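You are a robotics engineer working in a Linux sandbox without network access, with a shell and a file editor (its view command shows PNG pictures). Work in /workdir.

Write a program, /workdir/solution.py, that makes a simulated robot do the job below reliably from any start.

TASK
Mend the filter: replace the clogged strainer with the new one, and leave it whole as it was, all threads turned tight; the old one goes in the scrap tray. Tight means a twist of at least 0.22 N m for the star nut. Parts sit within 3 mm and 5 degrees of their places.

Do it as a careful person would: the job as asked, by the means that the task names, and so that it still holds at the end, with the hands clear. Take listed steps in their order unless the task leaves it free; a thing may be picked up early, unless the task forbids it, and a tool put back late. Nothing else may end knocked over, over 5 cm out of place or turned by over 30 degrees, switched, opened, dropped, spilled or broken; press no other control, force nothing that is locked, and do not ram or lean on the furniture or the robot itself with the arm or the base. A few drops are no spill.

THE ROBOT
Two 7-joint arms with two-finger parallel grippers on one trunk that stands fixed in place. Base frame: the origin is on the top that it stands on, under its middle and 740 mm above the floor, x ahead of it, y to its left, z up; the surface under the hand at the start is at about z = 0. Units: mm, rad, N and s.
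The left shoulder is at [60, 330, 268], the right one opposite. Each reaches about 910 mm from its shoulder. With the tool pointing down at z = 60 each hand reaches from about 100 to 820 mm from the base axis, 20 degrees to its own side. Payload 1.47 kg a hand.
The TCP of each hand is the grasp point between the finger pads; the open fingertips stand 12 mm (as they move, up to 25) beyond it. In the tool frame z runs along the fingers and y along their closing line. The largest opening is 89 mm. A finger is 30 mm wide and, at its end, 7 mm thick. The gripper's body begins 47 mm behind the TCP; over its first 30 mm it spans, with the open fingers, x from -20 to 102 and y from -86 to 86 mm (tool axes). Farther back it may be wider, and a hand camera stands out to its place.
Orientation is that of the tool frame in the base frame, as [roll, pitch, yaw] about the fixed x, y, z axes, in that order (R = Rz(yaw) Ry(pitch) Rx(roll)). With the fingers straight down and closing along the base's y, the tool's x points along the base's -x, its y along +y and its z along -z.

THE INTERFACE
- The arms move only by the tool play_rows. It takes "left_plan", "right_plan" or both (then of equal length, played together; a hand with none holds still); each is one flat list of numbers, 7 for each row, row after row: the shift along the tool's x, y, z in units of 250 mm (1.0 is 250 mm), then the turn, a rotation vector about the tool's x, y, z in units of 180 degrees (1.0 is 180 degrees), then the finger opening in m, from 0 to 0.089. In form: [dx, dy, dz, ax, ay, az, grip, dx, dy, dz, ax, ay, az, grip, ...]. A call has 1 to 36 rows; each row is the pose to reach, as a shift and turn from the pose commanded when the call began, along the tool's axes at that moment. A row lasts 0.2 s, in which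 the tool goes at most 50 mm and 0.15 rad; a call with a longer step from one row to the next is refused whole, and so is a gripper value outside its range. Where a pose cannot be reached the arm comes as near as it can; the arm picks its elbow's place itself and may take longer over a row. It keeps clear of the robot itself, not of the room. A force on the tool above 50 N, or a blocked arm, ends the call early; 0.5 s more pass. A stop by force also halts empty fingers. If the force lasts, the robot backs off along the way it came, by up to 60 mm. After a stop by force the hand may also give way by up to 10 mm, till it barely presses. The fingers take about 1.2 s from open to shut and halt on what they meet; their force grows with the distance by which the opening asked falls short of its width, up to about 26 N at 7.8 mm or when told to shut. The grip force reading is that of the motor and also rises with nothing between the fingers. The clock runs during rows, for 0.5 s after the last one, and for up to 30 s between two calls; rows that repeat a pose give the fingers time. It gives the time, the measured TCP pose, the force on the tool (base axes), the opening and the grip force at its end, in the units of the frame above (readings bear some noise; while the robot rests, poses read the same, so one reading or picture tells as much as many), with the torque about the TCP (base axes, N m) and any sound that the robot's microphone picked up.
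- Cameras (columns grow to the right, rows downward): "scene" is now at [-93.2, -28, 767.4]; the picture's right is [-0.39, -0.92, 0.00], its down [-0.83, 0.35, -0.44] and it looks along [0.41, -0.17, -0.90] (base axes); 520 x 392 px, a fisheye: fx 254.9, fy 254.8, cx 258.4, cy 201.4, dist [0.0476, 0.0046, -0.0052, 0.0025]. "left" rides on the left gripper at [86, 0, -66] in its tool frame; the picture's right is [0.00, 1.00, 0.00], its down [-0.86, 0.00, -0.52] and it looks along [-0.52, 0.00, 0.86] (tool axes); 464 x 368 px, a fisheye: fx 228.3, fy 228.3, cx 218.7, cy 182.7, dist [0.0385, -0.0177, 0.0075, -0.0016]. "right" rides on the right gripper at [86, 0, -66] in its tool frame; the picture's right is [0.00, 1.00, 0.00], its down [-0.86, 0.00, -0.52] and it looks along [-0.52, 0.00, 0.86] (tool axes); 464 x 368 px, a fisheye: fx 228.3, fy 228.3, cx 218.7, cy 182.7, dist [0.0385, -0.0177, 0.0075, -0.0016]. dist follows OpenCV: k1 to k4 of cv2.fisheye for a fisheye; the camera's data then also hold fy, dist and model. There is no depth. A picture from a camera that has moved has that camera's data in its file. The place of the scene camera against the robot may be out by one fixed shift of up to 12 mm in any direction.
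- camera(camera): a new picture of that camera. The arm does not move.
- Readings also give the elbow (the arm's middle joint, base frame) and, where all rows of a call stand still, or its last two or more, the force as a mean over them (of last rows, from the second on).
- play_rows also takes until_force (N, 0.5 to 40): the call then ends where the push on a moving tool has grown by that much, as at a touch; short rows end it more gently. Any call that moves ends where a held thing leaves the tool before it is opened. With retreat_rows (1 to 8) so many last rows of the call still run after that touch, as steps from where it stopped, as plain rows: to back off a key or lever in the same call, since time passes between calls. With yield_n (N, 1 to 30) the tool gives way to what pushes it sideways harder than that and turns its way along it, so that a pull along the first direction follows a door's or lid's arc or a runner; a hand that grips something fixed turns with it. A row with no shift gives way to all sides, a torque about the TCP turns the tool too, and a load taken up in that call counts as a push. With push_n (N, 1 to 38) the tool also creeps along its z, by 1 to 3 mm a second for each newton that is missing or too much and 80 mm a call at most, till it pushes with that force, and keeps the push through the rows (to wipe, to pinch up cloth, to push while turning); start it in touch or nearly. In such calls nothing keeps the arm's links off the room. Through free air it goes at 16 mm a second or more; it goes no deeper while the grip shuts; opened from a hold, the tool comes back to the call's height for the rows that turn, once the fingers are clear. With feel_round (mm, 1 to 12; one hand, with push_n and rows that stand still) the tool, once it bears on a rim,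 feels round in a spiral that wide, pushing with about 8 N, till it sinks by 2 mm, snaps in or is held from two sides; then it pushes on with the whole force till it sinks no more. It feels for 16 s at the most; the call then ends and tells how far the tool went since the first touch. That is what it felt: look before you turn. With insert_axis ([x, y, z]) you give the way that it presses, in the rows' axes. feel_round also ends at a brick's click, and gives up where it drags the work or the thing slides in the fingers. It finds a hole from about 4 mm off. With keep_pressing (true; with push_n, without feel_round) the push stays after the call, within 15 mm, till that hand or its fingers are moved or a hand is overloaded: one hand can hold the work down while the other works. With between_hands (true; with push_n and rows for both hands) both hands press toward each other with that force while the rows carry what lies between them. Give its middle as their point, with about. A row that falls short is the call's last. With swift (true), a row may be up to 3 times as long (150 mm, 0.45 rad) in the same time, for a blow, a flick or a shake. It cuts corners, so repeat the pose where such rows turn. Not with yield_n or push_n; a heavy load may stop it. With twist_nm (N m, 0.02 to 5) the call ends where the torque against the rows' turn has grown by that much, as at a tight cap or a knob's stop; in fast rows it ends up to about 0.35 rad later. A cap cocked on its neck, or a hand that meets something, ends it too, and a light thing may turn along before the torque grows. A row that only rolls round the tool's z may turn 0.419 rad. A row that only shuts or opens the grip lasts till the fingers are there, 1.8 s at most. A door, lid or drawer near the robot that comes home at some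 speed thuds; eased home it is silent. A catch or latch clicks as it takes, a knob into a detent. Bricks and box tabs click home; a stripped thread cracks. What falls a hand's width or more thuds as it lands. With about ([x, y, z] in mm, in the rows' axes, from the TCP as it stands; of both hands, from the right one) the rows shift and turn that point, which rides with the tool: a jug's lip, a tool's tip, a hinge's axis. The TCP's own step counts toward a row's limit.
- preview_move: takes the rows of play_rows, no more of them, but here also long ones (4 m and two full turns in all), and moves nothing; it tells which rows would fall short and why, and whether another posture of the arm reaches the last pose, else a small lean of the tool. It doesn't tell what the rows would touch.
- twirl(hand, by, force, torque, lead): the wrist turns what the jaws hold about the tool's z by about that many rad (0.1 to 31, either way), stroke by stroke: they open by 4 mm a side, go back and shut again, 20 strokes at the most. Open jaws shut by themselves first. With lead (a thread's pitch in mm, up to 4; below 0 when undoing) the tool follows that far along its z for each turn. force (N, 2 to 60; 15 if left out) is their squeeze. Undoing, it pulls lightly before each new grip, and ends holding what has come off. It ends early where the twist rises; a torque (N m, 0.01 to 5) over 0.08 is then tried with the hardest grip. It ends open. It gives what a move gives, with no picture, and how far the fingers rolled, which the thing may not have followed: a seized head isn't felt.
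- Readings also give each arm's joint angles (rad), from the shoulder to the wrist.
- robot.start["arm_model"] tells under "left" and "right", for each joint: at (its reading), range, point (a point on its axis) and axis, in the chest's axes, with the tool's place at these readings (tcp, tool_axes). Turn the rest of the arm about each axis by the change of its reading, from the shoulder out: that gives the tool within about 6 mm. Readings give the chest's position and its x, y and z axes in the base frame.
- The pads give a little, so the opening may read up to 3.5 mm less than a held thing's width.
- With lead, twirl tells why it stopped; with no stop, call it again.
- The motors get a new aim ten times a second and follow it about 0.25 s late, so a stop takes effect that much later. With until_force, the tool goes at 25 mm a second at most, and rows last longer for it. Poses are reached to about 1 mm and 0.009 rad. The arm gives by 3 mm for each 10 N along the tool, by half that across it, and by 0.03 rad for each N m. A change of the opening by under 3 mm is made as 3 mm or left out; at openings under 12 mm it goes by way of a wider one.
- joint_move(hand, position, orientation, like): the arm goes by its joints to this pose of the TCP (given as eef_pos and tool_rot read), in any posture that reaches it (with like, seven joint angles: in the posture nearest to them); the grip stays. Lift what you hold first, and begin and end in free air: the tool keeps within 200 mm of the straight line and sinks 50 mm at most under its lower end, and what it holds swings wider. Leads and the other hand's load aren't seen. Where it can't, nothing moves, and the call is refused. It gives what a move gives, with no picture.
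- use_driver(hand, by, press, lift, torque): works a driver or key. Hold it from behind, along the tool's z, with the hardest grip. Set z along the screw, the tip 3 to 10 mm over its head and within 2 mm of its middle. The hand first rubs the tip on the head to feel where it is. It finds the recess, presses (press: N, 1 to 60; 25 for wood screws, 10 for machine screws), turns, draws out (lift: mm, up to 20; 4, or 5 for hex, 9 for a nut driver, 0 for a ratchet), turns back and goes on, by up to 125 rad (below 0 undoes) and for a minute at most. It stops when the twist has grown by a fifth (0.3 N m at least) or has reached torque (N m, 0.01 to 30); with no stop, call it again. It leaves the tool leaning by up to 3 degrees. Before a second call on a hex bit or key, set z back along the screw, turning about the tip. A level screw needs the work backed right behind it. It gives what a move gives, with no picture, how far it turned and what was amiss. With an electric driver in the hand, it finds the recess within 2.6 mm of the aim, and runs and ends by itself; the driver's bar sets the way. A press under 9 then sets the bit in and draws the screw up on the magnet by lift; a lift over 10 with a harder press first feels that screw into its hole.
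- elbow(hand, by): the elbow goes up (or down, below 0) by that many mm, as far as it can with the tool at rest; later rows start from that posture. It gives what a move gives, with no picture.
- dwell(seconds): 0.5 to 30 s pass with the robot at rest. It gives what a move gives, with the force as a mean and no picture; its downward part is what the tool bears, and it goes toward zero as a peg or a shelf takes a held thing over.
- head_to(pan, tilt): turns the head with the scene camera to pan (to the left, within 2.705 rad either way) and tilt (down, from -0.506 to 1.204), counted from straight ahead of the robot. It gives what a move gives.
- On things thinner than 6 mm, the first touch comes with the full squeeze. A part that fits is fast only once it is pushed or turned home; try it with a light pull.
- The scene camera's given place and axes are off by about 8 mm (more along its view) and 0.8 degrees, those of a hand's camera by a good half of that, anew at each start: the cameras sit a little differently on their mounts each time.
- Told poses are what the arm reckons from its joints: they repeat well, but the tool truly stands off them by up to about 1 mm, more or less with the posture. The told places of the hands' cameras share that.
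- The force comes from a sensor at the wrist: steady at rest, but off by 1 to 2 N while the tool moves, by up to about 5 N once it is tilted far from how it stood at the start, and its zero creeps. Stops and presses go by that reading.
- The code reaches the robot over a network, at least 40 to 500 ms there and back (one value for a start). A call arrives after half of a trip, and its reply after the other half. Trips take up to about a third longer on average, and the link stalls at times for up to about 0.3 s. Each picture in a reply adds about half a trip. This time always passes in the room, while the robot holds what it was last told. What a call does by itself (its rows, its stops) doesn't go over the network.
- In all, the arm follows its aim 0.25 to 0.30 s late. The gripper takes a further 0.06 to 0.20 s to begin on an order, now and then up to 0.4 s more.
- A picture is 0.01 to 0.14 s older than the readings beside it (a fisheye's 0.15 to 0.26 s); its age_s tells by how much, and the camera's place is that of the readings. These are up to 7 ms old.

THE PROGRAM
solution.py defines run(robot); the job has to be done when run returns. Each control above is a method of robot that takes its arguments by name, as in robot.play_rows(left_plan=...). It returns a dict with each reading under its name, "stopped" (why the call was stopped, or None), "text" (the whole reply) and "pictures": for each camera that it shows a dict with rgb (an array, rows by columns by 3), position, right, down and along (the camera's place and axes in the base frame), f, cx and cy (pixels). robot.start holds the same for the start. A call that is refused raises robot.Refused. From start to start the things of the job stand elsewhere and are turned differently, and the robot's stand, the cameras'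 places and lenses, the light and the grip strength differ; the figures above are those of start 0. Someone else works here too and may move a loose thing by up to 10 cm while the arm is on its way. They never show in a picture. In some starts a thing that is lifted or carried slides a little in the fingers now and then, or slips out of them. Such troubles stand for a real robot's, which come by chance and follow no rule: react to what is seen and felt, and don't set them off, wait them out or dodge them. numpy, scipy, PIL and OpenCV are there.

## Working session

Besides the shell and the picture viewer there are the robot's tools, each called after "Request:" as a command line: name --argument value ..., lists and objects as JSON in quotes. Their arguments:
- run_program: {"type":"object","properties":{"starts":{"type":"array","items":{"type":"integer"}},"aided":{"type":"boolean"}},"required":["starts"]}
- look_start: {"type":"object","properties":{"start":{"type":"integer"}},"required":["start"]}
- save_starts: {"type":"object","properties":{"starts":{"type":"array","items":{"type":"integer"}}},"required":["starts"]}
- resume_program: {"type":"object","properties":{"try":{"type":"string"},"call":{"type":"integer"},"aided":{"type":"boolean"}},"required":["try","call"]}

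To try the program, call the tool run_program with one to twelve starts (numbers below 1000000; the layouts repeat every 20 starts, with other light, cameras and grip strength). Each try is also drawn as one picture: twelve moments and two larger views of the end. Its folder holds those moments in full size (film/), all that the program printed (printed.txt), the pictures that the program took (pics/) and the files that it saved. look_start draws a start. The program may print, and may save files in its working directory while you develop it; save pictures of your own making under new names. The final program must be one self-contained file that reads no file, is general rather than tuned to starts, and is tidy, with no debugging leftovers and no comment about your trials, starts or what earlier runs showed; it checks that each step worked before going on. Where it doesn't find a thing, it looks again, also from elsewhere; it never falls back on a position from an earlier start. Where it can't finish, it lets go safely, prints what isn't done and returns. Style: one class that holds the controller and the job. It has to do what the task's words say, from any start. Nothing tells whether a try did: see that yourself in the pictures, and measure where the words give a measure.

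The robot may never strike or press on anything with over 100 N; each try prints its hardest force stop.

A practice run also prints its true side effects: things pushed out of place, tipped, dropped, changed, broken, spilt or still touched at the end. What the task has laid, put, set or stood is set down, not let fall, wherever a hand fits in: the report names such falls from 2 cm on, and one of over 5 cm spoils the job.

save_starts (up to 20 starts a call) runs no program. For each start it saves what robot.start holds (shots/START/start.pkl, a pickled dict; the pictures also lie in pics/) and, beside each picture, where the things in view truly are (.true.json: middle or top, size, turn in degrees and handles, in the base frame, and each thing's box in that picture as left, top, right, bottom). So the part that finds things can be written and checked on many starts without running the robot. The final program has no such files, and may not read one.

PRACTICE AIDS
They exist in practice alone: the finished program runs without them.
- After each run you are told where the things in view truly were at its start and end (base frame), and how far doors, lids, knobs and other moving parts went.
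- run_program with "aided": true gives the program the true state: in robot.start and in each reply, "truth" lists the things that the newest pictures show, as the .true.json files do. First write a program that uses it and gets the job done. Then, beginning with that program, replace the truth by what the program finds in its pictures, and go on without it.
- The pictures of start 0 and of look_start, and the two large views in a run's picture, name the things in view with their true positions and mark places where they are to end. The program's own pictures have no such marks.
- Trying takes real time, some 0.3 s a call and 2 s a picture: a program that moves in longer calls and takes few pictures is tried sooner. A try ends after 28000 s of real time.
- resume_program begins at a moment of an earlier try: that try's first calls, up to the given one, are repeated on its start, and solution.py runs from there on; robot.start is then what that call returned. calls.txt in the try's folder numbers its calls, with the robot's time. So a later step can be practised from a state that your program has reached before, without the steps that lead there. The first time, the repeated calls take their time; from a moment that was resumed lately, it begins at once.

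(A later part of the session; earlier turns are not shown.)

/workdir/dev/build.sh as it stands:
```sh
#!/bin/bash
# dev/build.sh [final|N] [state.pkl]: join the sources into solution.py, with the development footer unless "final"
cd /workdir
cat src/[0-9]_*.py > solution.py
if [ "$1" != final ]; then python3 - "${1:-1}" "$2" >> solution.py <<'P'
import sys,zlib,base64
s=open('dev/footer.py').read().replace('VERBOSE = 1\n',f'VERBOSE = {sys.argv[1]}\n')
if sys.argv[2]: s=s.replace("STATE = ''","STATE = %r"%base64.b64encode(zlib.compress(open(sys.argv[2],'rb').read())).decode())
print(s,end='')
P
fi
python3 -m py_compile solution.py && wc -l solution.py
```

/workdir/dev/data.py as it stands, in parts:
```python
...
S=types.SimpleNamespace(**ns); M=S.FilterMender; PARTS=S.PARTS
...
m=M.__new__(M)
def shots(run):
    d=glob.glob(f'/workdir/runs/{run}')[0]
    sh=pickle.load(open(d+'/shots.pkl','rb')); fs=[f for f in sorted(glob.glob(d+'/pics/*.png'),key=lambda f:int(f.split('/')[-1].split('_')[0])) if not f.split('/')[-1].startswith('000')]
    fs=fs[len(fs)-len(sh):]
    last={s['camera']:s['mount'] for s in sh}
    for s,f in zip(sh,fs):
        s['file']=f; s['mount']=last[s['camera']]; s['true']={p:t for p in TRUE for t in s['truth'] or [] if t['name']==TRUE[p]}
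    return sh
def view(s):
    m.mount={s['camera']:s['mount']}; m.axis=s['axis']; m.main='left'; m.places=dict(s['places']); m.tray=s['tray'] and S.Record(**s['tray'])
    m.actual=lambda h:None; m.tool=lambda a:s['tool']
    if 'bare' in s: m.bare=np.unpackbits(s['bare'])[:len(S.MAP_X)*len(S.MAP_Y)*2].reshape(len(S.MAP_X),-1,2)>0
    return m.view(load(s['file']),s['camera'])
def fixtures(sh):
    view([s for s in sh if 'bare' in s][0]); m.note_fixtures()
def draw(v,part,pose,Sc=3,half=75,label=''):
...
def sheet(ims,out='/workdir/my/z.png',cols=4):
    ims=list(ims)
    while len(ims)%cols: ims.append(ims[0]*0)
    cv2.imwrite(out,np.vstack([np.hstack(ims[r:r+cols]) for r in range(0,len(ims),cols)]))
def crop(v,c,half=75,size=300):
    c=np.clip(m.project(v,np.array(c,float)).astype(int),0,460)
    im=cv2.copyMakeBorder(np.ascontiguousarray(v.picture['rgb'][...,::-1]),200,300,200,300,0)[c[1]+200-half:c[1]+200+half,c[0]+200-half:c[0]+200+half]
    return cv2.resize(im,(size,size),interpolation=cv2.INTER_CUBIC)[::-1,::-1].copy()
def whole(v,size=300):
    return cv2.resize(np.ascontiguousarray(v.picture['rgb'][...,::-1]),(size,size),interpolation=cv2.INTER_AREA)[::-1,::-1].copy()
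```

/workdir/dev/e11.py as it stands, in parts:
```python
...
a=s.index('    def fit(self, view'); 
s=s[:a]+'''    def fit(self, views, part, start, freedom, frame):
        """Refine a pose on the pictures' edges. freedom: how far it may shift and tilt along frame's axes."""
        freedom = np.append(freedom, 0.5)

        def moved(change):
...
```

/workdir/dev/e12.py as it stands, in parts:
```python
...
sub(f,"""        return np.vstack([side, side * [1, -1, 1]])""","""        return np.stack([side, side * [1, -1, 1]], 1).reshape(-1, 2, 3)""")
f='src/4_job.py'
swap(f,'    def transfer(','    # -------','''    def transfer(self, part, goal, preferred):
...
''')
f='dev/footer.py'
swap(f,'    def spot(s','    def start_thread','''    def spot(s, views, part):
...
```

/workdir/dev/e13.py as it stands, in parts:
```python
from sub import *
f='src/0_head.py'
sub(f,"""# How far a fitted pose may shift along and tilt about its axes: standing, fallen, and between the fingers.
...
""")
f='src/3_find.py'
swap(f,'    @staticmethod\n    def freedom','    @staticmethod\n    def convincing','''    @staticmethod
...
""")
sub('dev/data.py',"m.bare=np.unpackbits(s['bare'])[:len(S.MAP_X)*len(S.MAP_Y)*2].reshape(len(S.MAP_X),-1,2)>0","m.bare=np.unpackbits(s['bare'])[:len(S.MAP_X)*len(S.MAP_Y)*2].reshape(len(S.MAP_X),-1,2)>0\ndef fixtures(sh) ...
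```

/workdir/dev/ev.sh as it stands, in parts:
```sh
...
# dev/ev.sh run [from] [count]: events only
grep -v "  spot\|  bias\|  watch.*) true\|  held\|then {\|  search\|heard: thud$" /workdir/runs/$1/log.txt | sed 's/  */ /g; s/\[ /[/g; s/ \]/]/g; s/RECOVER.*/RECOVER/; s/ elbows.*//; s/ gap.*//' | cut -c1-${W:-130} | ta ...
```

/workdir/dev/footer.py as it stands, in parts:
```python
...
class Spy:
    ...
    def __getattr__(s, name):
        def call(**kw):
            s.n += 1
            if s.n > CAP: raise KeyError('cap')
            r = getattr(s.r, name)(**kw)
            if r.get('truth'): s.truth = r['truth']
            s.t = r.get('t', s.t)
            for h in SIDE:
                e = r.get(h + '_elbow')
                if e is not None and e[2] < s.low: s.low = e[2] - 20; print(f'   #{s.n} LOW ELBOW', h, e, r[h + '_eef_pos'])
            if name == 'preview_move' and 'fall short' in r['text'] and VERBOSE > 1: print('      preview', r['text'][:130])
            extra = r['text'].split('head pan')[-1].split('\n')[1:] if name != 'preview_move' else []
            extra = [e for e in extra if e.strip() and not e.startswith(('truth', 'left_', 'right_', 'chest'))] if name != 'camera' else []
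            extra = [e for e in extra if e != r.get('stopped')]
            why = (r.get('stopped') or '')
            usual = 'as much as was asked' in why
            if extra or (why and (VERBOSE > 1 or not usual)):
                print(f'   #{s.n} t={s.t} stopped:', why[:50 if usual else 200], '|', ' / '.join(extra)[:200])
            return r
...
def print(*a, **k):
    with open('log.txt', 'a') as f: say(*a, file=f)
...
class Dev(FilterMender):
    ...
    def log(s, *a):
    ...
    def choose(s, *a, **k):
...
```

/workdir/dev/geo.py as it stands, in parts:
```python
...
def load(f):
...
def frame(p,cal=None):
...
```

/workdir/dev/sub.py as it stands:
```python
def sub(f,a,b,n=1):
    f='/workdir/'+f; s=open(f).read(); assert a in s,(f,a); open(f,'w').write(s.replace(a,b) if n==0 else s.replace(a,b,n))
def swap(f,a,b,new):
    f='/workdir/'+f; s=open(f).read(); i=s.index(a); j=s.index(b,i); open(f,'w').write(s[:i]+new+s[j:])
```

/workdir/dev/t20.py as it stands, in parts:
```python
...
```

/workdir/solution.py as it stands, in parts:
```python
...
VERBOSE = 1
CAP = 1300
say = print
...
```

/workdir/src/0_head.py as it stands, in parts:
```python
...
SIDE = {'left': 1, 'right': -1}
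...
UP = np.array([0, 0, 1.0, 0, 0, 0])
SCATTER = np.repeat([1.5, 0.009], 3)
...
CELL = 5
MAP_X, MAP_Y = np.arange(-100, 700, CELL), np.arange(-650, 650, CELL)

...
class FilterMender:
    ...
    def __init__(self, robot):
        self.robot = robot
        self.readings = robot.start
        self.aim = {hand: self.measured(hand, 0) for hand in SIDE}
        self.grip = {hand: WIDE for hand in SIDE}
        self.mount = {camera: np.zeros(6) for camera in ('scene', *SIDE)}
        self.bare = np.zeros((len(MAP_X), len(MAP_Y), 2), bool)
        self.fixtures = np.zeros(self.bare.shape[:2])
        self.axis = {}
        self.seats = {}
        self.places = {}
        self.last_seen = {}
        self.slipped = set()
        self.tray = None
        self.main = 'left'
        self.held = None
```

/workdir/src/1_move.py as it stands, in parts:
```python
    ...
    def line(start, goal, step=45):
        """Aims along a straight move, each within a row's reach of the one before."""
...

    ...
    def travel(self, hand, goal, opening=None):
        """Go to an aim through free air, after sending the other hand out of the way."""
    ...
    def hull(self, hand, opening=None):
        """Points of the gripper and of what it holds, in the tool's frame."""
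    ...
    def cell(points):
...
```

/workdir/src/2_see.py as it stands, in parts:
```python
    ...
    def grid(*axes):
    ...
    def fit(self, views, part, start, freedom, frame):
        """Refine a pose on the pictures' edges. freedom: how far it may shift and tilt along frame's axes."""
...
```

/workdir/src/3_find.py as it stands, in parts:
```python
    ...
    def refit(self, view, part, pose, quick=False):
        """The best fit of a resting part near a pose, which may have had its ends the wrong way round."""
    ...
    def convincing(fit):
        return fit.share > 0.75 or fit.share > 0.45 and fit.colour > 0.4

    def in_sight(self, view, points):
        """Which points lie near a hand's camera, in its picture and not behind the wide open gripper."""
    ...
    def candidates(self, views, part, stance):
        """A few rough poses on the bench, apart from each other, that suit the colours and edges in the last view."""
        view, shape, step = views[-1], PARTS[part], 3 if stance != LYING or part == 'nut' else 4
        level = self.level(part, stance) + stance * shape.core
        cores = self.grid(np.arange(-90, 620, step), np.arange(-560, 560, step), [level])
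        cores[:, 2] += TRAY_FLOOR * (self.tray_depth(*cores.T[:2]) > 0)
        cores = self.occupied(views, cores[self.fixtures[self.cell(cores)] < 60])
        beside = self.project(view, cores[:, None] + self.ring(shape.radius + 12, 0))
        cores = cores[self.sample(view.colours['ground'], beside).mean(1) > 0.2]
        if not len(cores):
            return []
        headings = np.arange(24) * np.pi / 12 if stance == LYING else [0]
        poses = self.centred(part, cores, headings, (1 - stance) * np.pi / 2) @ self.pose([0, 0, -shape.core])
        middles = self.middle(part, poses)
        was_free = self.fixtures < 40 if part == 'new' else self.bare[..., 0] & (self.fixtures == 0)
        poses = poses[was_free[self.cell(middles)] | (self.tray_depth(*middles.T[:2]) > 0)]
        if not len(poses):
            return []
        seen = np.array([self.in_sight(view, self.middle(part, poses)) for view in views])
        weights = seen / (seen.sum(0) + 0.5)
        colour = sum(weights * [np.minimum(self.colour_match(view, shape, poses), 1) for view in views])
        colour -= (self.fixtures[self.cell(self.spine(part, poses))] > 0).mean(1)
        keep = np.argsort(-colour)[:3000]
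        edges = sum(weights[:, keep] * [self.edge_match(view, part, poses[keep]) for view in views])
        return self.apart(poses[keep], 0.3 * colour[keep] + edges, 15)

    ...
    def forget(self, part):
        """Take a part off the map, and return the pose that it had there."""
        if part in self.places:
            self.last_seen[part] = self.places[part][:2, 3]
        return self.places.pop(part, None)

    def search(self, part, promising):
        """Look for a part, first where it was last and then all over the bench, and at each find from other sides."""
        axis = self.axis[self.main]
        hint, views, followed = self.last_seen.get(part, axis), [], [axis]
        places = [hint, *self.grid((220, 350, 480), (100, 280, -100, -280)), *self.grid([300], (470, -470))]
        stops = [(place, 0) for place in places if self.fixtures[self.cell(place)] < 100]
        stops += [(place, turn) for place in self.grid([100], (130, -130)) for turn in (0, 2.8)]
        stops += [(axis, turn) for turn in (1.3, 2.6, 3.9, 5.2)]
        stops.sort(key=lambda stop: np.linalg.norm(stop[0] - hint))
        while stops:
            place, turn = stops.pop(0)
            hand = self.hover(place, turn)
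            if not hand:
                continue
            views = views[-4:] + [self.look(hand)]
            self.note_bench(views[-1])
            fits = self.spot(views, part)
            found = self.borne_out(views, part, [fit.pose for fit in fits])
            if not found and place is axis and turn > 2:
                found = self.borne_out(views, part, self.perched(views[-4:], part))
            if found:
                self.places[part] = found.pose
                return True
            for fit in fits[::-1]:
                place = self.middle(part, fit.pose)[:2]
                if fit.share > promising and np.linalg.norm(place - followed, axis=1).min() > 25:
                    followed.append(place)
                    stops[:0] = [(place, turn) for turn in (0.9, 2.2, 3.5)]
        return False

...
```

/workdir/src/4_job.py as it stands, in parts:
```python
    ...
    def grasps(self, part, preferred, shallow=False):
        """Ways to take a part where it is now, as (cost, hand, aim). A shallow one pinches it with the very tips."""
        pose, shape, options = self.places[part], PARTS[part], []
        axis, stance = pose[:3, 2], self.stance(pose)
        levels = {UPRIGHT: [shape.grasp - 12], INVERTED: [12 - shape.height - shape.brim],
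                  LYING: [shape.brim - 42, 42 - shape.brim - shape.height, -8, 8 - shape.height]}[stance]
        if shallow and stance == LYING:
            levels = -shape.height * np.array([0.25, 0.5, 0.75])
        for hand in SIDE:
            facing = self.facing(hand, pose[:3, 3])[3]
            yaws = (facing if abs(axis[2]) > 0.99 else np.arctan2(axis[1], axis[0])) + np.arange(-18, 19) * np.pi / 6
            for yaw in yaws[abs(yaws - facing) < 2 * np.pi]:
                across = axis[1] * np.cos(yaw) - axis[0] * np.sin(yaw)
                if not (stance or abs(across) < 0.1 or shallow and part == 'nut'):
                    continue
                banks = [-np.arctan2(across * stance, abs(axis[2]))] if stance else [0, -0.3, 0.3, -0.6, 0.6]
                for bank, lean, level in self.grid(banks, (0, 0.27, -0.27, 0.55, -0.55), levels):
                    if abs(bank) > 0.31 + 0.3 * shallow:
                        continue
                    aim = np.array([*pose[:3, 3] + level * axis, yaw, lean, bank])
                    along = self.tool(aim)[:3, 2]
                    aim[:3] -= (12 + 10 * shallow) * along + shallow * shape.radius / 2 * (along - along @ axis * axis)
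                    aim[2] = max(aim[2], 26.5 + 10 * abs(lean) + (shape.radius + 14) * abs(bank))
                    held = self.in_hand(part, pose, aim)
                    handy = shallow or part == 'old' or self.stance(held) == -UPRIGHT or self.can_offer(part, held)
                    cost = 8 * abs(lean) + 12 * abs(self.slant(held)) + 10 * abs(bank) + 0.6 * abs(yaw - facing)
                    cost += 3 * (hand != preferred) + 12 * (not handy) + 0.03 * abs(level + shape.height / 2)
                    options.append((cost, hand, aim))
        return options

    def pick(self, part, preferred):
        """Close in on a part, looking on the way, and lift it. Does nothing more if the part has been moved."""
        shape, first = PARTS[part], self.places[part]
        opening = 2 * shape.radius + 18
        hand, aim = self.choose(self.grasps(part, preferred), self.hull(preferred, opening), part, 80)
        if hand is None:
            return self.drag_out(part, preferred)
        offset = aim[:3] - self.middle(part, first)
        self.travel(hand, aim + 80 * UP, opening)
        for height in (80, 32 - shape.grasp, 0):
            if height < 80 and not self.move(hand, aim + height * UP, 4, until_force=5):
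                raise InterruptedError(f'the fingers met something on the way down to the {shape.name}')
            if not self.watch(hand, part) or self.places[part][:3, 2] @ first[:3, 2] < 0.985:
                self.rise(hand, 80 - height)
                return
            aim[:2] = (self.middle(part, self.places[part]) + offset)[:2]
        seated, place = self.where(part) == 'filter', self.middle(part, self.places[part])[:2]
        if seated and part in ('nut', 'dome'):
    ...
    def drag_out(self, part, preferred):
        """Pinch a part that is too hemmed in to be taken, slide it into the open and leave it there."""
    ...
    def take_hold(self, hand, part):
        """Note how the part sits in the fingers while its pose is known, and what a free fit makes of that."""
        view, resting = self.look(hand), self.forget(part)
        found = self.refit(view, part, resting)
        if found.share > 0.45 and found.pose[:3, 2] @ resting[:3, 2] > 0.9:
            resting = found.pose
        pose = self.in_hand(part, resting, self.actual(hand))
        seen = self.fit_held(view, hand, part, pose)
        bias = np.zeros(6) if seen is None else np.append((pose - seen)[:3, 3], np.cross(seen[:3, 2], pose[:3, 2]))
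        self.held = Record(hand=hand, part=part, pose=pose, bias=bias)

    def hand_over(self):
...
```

```bash
cd /workdir && cat > dev/sum.sh <<'E'
#!/bin/bash
for d in /workdir/runs/$1_start*; do echo -n "${d##*start}: "; grep -h "wring\|Trying\|Gave\|mended\|not clear\|HAND OVER\|DRAG\|thread\|None *(\|Error\|crack" $d/log.txt | sed 's/  */ /g; s/#[0-9]* t=[0-9]* //; s/ None//g; s/Trying again: the //; s/ out of the fingers//; s/ true//' | cut -c1-110 | tr '\n' '|'; echo; done
E
chmod +x dev/sum.sh; dev/sum.sh 035
```

```text
110: thread False True|wring 0.383 15 28.3|The filter is mended.|
111: thread False False|thread True True|wring 0.412 4 27.6|The filter is mended.|
112: dome slipped.|Gave up because the dome is nowhere to be seen. Not done: put the dome back, put the star nut back, tighten th|
113: watch new l (0.04, 0.07)|watch new l (0.57, 0.33)|watch new l (0.55, 0.34)|watch new l (0.55, 0.33)|watch new l (0.55, 0.34)|watch new l (0.59, 0.35)|watch new l (0.59, 0.35)|watch new l (0.58, 0.32)|watch new l (0.56, 0.32)|watch new l (0.57, 0.32)|watch new l (0.56, 0.32)|watch new l (0.54, 0.33)|watch new l (0.55, 0.32)|watch new l (0.57, 0.33)|watch new l (0.58, 0.32)|watch new l (0.57, 0.32)|watch new l (0.56, 0.34)|watch new l (0.57, 0.34)|watch new l (0.57, 0.35)|watch new l (0.59, 0.34)|watch new l (0.58, 0.33)|watch new l (0.57, 0.34)|watch new l (0.59, 0.34)|watch new l (0.54, 0.34)|Gave up because the step keeps failing. Not done: fit the new strainer, put the dome back, put the star nut ba|
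114: thread False False|thread True True|wring 0.385 4 28.3|The filter is mended.|
115: thread False True|wring 0.455 5 28.1|The filter is mended.|
116: thread False True|wring 0.442 6 28.1|The filter is mended.|
117: thread False True|wring 0.382 5 27.9|The filter is mended.|
118: watch dome l (0.22, 0.16)|thread False True|wring 0.440 4 27.7|The filter is mended.|
119: thread False True|wring 0.448 4 26.6|The filter is mended.|
```

```bash
cd /workdir/dev && grep -n "STEP transfer new" -A22 ../runs/035_start113/log.txt | sed 's/  */ /g; s/elbows.*//' | cut -c1-170; cat > t30.py <<'E'
from data import *
sh=shots('035_start113'); fixtures(sh); ims=[]
ws=[s for s in sh if s.get('part')=='new' and 'near' in s and s['n']>180]
for s in ws[1:3]:
    v=view(s); ims+= [whole(v),draw(v,'new',m.refit(v,'new',s['near']).pose,2,75,str(s['n']))]
sheet(ims)
E
python3 t30.py
```

```text
40:#184 t=301 STEP transfer new filter
41-#185 t=301 choose left [348.31 254.79 71.96 0.14 0. 0. ] 
42-#188 t=306 watch new l [348.74 254.96 35.93] 0.0 (0.88, 1.0) true None
43-#191 t=311 watch new l None (0.04, 0.07) true None
44-#192 t=313 search new 0.6
45-#197 t=317 spot new l [348.8 255. 234.8 0.1] [([446.0, 265.0, 36.0], 0, 0.86)] true None
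46-#201 t=323 spot new l [427. 223.7 234.9 1.1] [([446.0, 264.0, 36.0], 0, 0.83)] true None
47-#201 t=323 FOUND new [446.2 264.5 35.9] 0.0 0.82 1.0 true None
48-#202 t=323 choose left [446.22 264.49 71.93 4.94 0. -0. ] 
49-#207 t=336 watch new l None (0.57, 0.33) true None
50-#208 t=338 search new 0.6
51-#213 t=348 spot new l [446.2 264.4 234.9 0.2] [([446.0, 264.0, 36.0], 0, 0.81)] true None
52-#217 t=353 spot new l [426.6 223.7 235.1 1.1] [([446.0, 264.0, 36.0], 0, 0.8)] true None
53-#217 t=353 FOUND new [446.2 264.3 36. ] 0.0 0.81 1.0 true None
54-#218 t=353 choose left [446.21 264.35 71.98 4.94 0. -0. ] 
55-#223 t=367 watch new l None (0.55, 0.34) true None
56-#224 t=368 search new 0.6
57-#229 t=378 spot new l [446.2 264.3 234.9 0.2] [([446.0, 265.0, 36.0], 0, 0.8)] true None
58-#233 t=384 spot new l [427.3 223.9 235. 1.1] [([446.0, 264.0, 36.0], 0, 0.83)] true None
59-#233 t=384 FOUND new [446.3 264.5 36. ] 0.0 0.8 1.0 true None
60-#234 t=384 choose left [446.27 264.55 71.98 4.94 0. -0. ] 
61-#239 t=397 watch new l None (0.55, 0.33) true None
62-#240 t=399 search new 0.6
```

View /workdir/my/z.png

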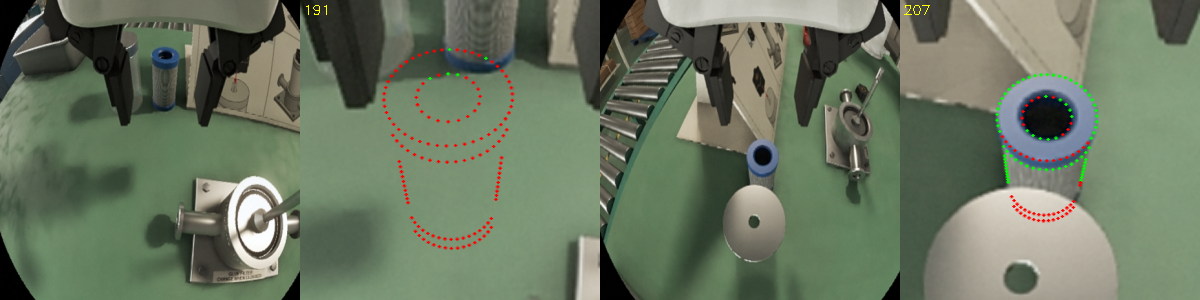

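```bash
cd /workdir/dev && cat > t31.py <<'E'
from data import *
ims=[]
for run in ('035_start112','035_start113','033_start107'):
    sh=shots(run); s=[s for s in sh if 'bare' in s]; fixtures(sh); b0=m.bare[...,0].copy(); view(s[-1])
    im=np.dstack([m.fixtures.clip(0,255),m.bare[...,0]*120+b0*100,(m.fixtures>0)*120]).astype(np.uint8)
    im[::20]//=2; im[:,10::20]//=2
    ims.append(cv2.resize(im[::-1,::-1],None,fx=1.5,fy=1.5,interpolation=cv2.INTER_NEAREST))
sheet(ims,cols=3)
E
python3 t31.py; grep -n "INJ\|slipped\|heard" ../runs/035_start112/log.txt | cut -c1-200; grep -B3 "slipped" ../runs/035_start112/log.txt | cut -c1-120
```

```text
60:Trying again: the dome slipped out of the fingers.
#230 t=407     bias [ 0.02  0.02 -0.02  0.09 -0.   -0.  ]
#232 t=409   choose left [290.03  50.01 231.64   0.     0.     0.  ] elbows [70.9, 149.9, 505.0] [-63.9, -558.1, 413.1]
   #233 t=411.6 stopped: stopped in row 3 (left hand): the held thing left the tool; the commanded pose is now the measu
Trying again: the dome slipped out of the fingers.
```

View /workdir/my/z.png

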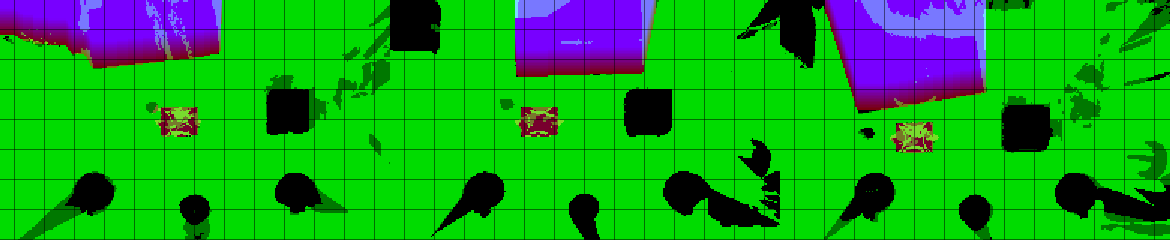

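```bash
cd /workdir/dev && python3 - <<'E'
from sub import *
sub('src/0_head.py',"np.arange(-100, 700, CELL)","np.arange(-100, 800, CELL)")
sub('src/3_find.py',"cores = self.grid(np.arange(-90, 620, step), np.arange(-560, 560, step), [level])","cores = self.grid(*(np.arange(line[0], line[-1], step) for line in (MAP_X, MAP_Y)), [level])")
sub('src/3_find.py',"self.grid((220, 350, 480), (100, 280, -100, -280)), *self.grid([300], (470, -470))]","self.grid((220, 350, 480, 620), (100, 280, -100, -280)), *self.grid([300], (470, -470))]")
sub('src/3_find.py',"return fit.share > 0.75 or fit.share > 0.45 and fit.colour > 0.4","return fit.share > 0.45 and fit.score > 0.65")
sub('src/4_job.py',"""        hand, aim = self.choose(self.grasps(part, preferred), self.hull(preferred, opening), part, 80)
        if hand is None:
            return self.drag_out(part, preferred)
        offset""","""        hand, aim = self.choose(self.grasps(part, preferred), self.hull(preferred, opening), part, 80)
        if hand is None:
            return self.drag_out(part, preferred)
        self.tried.append(aim.copy())
        offset""")
sub('src/4_job.py',"""                    options.append((cost, hand, aim))
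""","""                    cost += 4 * sum((abs(aim - tried) < 20 * SCATTER).all() for tried in self.tried)
                    options.append((cost, hand, aim))
""")
sub('src/4_job.py',"""        self.held = Record(hand=hand, part=part, pose=pose, bias=bias)
""","""        self.held, self.tried = Record(hand=hand, part=part, pose=pose, bias=bias), []
""")
sub('src/4_job.py',"""        self.travel(hand, aim + 80 * UP, opening)
        back =""","""        self.tried.append(aim)
        self.travel(hand, aim + 80 * UP, opening)
        back =""")
sub('src/4_job.py','''        """Ways to take a part where it is now, as (cost, hand, aim). A shallow one pinches it with the very tips."""
''','''        """Ways to take a part where it is now, as (cost, hand, aim); those tried in vain cost more.

        The pads close square to its axis. A shallow grasp only pinches it with their tips.
        """
''')
sub('src/0_head.py',"        self.slipped = set()\n","        self.slipped = set()\n        self.tried = []\n")
sub('dev/data.py',"if 'bare' in s: m.bare=np.unpackbits(s['bare'])[:len(S.MAP_X)*len(S.MAP_Y)*2].reshape(len(S.MAP_X),-1,2)>0","m.tried=[]\n    if 'bare' in s: m.bare=padx(np.unpackbits(s['bare']).reshape(-1,len(S.MAP_Y),2)>0)")
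sub('dev/data.py',"def shots(","def padx(a): return np.concatenate([a]+[a[-1:]]*(len(S.MAP_X)-len(a)))\ndef shots(")
sub('dev/footer.py',"        for h in SIDE:\n            if abs(job.actual","        job.bare, job.fixtures = (np.concatenate([a] + [a[-1:]] * (len(MAP_X) - len(a))) for a in (job.bare, job.fixtures))\n        for h in SIDE:\n            if abs(job.actual")
E
grep -h "watch.*None (" ../runs/0[23]*/log.txt | grep -v "start113" | sed 's/.*watch//; s/ true.*//' | sort | uniq -c | sort -k5 | awk '{print $2,$5,$6}' | tr '\n' ' ' | cut -c1-1500; echo; python3 t20.py 035_start112 dome 233 300 | cut -c1-170
```

```text
nut (0.0, 0.0) nut (0.0, 0.01) new (0.04, 0.07) dome (0.06, -0.0) nut (0.07, -0.5) nut (0.08, -0.5) nut (0.08, -0.51) nut (0.09, -0.49) nut (0.09, -0.5) nut (0.09, -0.51) nut (0.1, -0.5) nut (0.12, -0.29) nut (0.12, -0.33) nut (0.17, 0.16) dome (0.22, 0.16) nut (0.23, 0.35) nut (0.29, 0.36) nut (0.33, 0.45) nut (0.36, 0.64) nut (0.37, 0.37) nut (0.38, 0.64) nut (0.41, 0.64) nut (0.41, 0.76) nut (0.41, 0.89) nut (0.44, 0.25) nut (0.44, 0.66) nut (0.44, 0.67) nut (0.44, 0.75) nut (0.45, 0.31) nut (0.47, 0.32) nut (0.49, 0.36) new (0.54, 0.33) new (0.54, 0.34) new (0.55, 0.32) new (0.55, 0.33) new (0.55, 0.34) new (0.56, 0.32) new (0.56, 0.34) new (0.57, 0.32) new (0.57, 0.33) new (0.57, 0.34) new (0.57, 0.35) new (0.58, 0.32) new (0.58, 0.33) new (0.59, 0.34) new (0.59, 0.35) new (0.61, 0.09) 

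241 None ['[505.  -6.  45.] t0 0.49/0.73', '[ 341. -294.   32.] t90 0.46/0.58', '[ 658. -144.   45.] t180 0.47/0.41'] None 4.0s
245 None [] None 3.9s
249 None ['[ 756. -213.   28.] t90 0.50/0.69', '[ 783. -164.   28.] t90 0.47/0.69'] None 5.2s
253 None [] None 4.2s
257 None [] None 5.1s
261 None [] None 4.8s
265 None [] None 4.6s
269 None [] None 4.8s
275 None [] None 4.5s
280 None [] None 4.4s
285 None [] None 4.9s
290 None ['[ 786. -224.   28.] t90 0.65/0.65', '[ 788. -264.   28.] t90 0.60/0.49', '[ 788. -268.   28.] t90 0.54/0.59'] None 6.8s
294 None [] None 4.8s
298 None [] None 5.5s
```

```bash
cd /workdir/dev && cat > t32.py <<'E'
from data import *
sh=shots('035_start112'); fixtures(sh); ims=[]; c=np.array([[663,-131,28.]])
for s in sh:
    if s.get('spot') and s['part']=='dome' and s['n']<350:
        v=view(s); ok=m.in_sight(v,c)[0]; print(s['n'],s['camera'][0],v.centre.round(),ok,round(np.linalg.norm(v.centre-c)),end=' | ')
        if ok: ims.append(crop(v,c[0],60,200))
print(m.bare[m.cell(c)],m.fixtures[m.cell(c)])
sheet(ims[:6],cols=6)
E
python3 t32.py
```

```text
241 r [289. -84. 306.] True 468 | 245 r [259. -95. 306.] False 492 | 249 r [389. -94. 306.] True 392 | 253 r [129. -95. 305.] False 603 | 257 r [260. 183. 306.] False 582 | 261 r [413. 116. 306.] False 448 | 265 r [388. -49. 306.] False 400 | 269 r [223. -70. 305.] False 524 | 275 l [261.  99. 306.] False 540 | 280 r [ 263. -254.  305.] False 502 | 285 l [392. 100. 307.] True 452 | 290 r [ 394. -250.  305.] True 404 | 294 r [128. 105. 306.] False 647 | 298 r [ 130. -266.  306.] False 616 | 302 r [   9. -125.  305.] False 710 | 306 r [233. -89. 305.] False 513 | 310 r [  8. 135. 305.] False 759 | 314 r [232. 171. 307.] False 595 | 319 l [264. 258. 307.] False 623 | 323 l [394. 254. 307.] False 547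 | 328 r [ 251. -393.  306.] False 562 | 332 r [128. 285. 305.] False 732 | 337 l [248. 397. 307.] False 728 | 342 r [289. -84. 306.] True 468 | 346 r [258. -95. 306.] False 492 | [[ True  True]] [0.]
```

View /workdir/my/z.png

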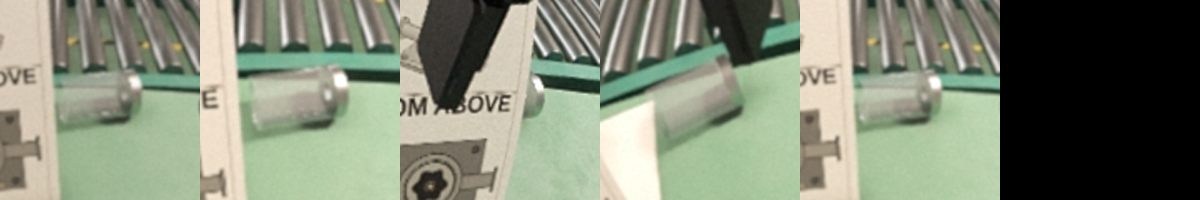

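```bash
cd /workdir/dev && python3 - <<'E'
from sub import *
sub('src/3_find.py',"cores = self.grid(*(np.arange(line[0], line[-1], step) for line in (MAP_X, MAP_Y)), [level])","cores = self.grid(np.arange(-90, 700, step), np.arange(-640, 640, step), [level])")
import pickle,numpy as np,glob
print(glob.glob('/workdir/runs/035_start112/state*'))
f=sorted(glob.glob('/workdir/runs/035_start112/state*'),key=lambda f:int(f.split('_')[-1][:-4]))[-1]
s=pickle.load(open(f,'rb')); print(f,s['stage'])
s['last_seen']['dome']=np.array([600,-100.]); s['places'].pop('dome'); s['tried']=[]; pickle.dump(s,open('/workdir/my/state_112.pkl','wb'))
E
cd ..; sed -n 232,238p runs/035_start112/calls.txt; dev/build.sh 1 my/state_112.pkl; sed -i 's/^CAP = 1300/CAP = 330/' solution.py
```

```text
['/workdir/runs/035_start112/state_154.pkl', '/workdir/runs/035_start112/state_68.pkl', '/workdir/runs/035_start112/state_126.pkl', '/workdir/runs/035_start112/state_185.pkl', '/workdir/runs/035_start112/state_214.pkl']
/workdir/runs/035_start112/state_214.pkl 5
232 409.8 s preview_move
233 411.6 s play_rows
234 414.3 s dwell
235 416.6 s play_rows
236 417.7 s play_rows
237 421.3 s play_rows
238 421.6 s preview_move
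1459 solution.py
```

Request:
resume_program --try "035_start112" --call 237 --aided true

```text
start 112: the program ran to its end; ended at 822 s after 193 calls; force stops 0; side effects: none; picture: runs/036_start112/film.png
truly, at the start (base frame, mm): strainer middle [339.0, 140.0, 36.0], turned -100.0 degrees; filter dome middle [290.0, 50.0, 85.0], turned -90.0 degrees; star nut middle [290.0, 50.0, 139.0], turned -90.0 degrees; clogged strainer middle [290.0, 50.0, 76.0], turned -90.0 degrees; scrap top [320.0, -310.0, 4.0], turned -90.0 degrees; leaflet middle [582.0, 134.0, 133.0], turned -84.0 degrees; scrap tray middle [320.0, -310.0, 18.0], turned -90.0 degrees
truly, at the end (base frame, mm): strainer middle [289.0, 50.0, 76.0], turned 108.0 degrees; filter dome middle [289.0, 50.0, 85.0], turned 161.0 degrees; star nut middle [290.0, 50.0, 139.0], turned -175.0 degrees; clogged strainer middle [330.0, -305.0, 40.0], turned -100.0 degrees; scrap top [319.0, -312.0, 4.0], turned -90.0 degrees; scrap tray middle [319.0, -312.0, 18.0], turned -90.0 degrees; parts tub middle [600.0, 500.0, 35.0], turned -3.0 degrees
truly, parts that move: roller run-out fourteenth roller turns from 0 (shut) to 360 (open) degrees: 0 at the start, 0 to 0 on the way, 0 at the end; roller run-out thirteenth roller turns from 0 (shut) to 360 (open) degrees: 0 at the start, 0 to 0 on the way, 0 at the end; roller run-out fifteenth roller turns from 0 (shut) to 360 (open) degrees: 0 at the start, 0 to 0 on the way, 0 at the end; roller run-out twelfth roller turns from 0 (shut) to 360 (open) degrees: 0 at the start, 0 to 0 on the way, 0 at the end; roller run-out sixteenth roller turns from 0 (shut) to 360 (open) degrees: 0 at the start, 0 to 0 on the way, 0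 at the end; roller run-out eleventh roller turns from 0 (shut) to 360 (open) degrees: 0 at the start, 0 to 0 on the way, 0 at the end; roller run-out seventeenth roller turns from 0 (shut) to 360 (open) degrees: 0 at the start, 0 to 0 on the way, 0 at the end; roller run-out tenth roller turns from 0 (shut) to 360 (open) degrees: 0 at the start, 0 to 0 on the way, 0 at the end
```

```bash
cd /workdir; grep -v "  held\|bias" runs/036_start112/log.txt | sed 's/  */ /g; s/elbows.*//; s/gap.*//' | cut -c1-170 | head -40
```

```text
#0 t=0 STEP transfer dome filter
#0 t=0 search dome 0.6
#4 t=427 spot dome r [ 600.2 -100.1 304.1 -0. ] [([663.0, -130.0, 28.0], 90, 0.6), ([663.0, -130.0, 28.0], 90, 0.6)] true (663 -131 28 t90 y14)
#8 t=434 spot dome r [638.2 -93.1 303.8 -1. ] [([662.0, -132.0, 28.0], 90, 0.45), ([662.0, -132.0, 28.0], 90, 0.45)] true (663 -131 28 t90 y14)
#17 t=448 spot dome r [620. -99.9 304.3 -0. ] [([660.0, -130.0, 28.0], 90, 0.63), ([662.0, -130.0, 28.0], 90, 0.59)] true (663 -131 28 t90 y14)
#22 t=457 spot dome r [480. -99.8 234.9 0. ] [([665.0, -130.0, 28.0], 90, 0.77), ([657.0, -131.0, 28.0], 90, 0.55)] true (663 -131 28 t90 y14)
#22 t=457 FOUND dome [ 666. -130.4 27.7] 89.5 0.8 0.49 true (663 -131 28 t90 y14)
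#28 t=464 choose right [ 674.81 -166.3 40.01 -4.47 0. 0. ] 
#31 t=473 watch dome r [ 663.55 -130.8 28.07] 89.9 (0.82, 0.98) true (663 -131 28 t90 y14)
#34 t=479 watch dome r [ 663.72 -131.19 28.46] 90.3 (0.82, 1.0) true (663 -131 28 t90 y14)
#37 t=484 watch dome r [ 664. -130.96 28.9 ] 90.6 (0.74, 0.89) true (663 -131 28 t90 y14)
#41 t=489 hold dome [ 9.1 -1.31 11.59] [57.29 -0.87] mid [ 664.85 -131.7 28.94] true (664 -131 28 t90 y14) 
#43 t=491 choose right [ 364.2 -109.38 45.51 0. -0.01 0. ] 
#55 t=515 watch dome r [ 399.03 -108.66 28.03] 90.2 (0.7, 0.52) true (398 -109 28 t90 y-89)
#58 t=521 choose left [ 402.03 -108.58 40.03 3.17 0. 0. ] 
#62 t=528 watch dome l [ 397.87 -109.24 27.52] 89.6 (0.7, 0.94) true (398 -109 28 t90 y-89)
#65 t=533 watch dome l [ 397.72 -109.37 27.32] 89.5 (0.68, 0.93) true (398 -109 28 t90 y-89)
#68 t=538 watch dome l [ 397.37 -109.42 27.33] 89.5 (0.69, 0.85) true (398 -109 28 t90 y-89)
#72 t=543 hold dome [-47.15 0.86 11.81] [-57.29 0.23] mid [ 397.85 -109.92 27.3 ] true (398 -109 28 t90 y-88) 
#73 t=546 HAND OVER
#89 t=582 handed dome [-1.54 0.76 -5.86] [-0.08 0.25] mid [351.1 -85.11 305.56] true (350 -84 305 t1 y70) 
 #90 LOW ELBOW left [150.1, 614.1, 265.9] [299.9, 449.9, 338.4]
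#92 t=591 choose right [289.56 49.62 233.14 0. 0. 0. ] 
#113 t=633 watch dome r [290.33 49.92 84.96] 0.0 (0.79, 0.93) true (289 50 85 t0 y161)
#113 t=633 STEP transfer nut filter
#116 t=639 choose left [160.55 9.76 27.01 0. 0. -0. ] 
#120 t=647 watch nut l [160.84 9.82 9.02] 0.0 (0.87, 0.58) true (160 10 9 t0 y113)
#123 t=653 watch nut l [160.58 9.77 9.06] 0.0 (0.87, 0.74) true (160 10 9 t0 y113)
#126 t=657 watch nut l [160.66 10.04 9.08] 0.0 (0.8, 0.71) true (160 10 9 t0 y113)
#130 t=662 hold nut [-0.67 -0.11 8.6 ] [0. 0.09] mid [160.67 10.4 9.1 ] true (160 10 9 t0 y113) 
#132 t=664 choose left [290.44 48.77 175.6 1.57 -0. 0. ] 
#144 t=684 thread False False (289 49 156 t2 y156)
 #154 t=703.4 stopped: stopped in row 2 (left hand): it sank and bears again, or is held from two sides; the commanded pose is now the measured one | 
#156 t=707 thread True True (290 50 146 t0 y156)
#160 t=711 watch nut l [290.12 49.38 147. ] 0.0 (0.91, 0.53) true (290 50 146 t0 y156)
#160 t=711 STEP tighten
 #182 t=801.7 stopped: stopped in row 5 (left hand): the torque grew by the amount asked; the commanded pose is now the measured one | 
#187 t=810 wring 0.420 4 (290 50 139 t0 y-173) (290 50 139 t0 y-175) 27.0
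#191 t=814 watch nut l [290.63 49.2 139.01] 0.0 (0.84, 0.56) true (290 50 139 t0 y-175)
The filter is mended.
```

```bash
cd /workdir && dev/build.sh 1 && awk 'length>120{print FILENAME": "FNR": "length}' src/*.py; mkdir -p old/src_037 && cp src/* old/src_037/; grep -n "^CAP\|^STATE" solution.py
```

```text
1459 solution.py
1362:CAP = 1300
1366:STATE = ''
```

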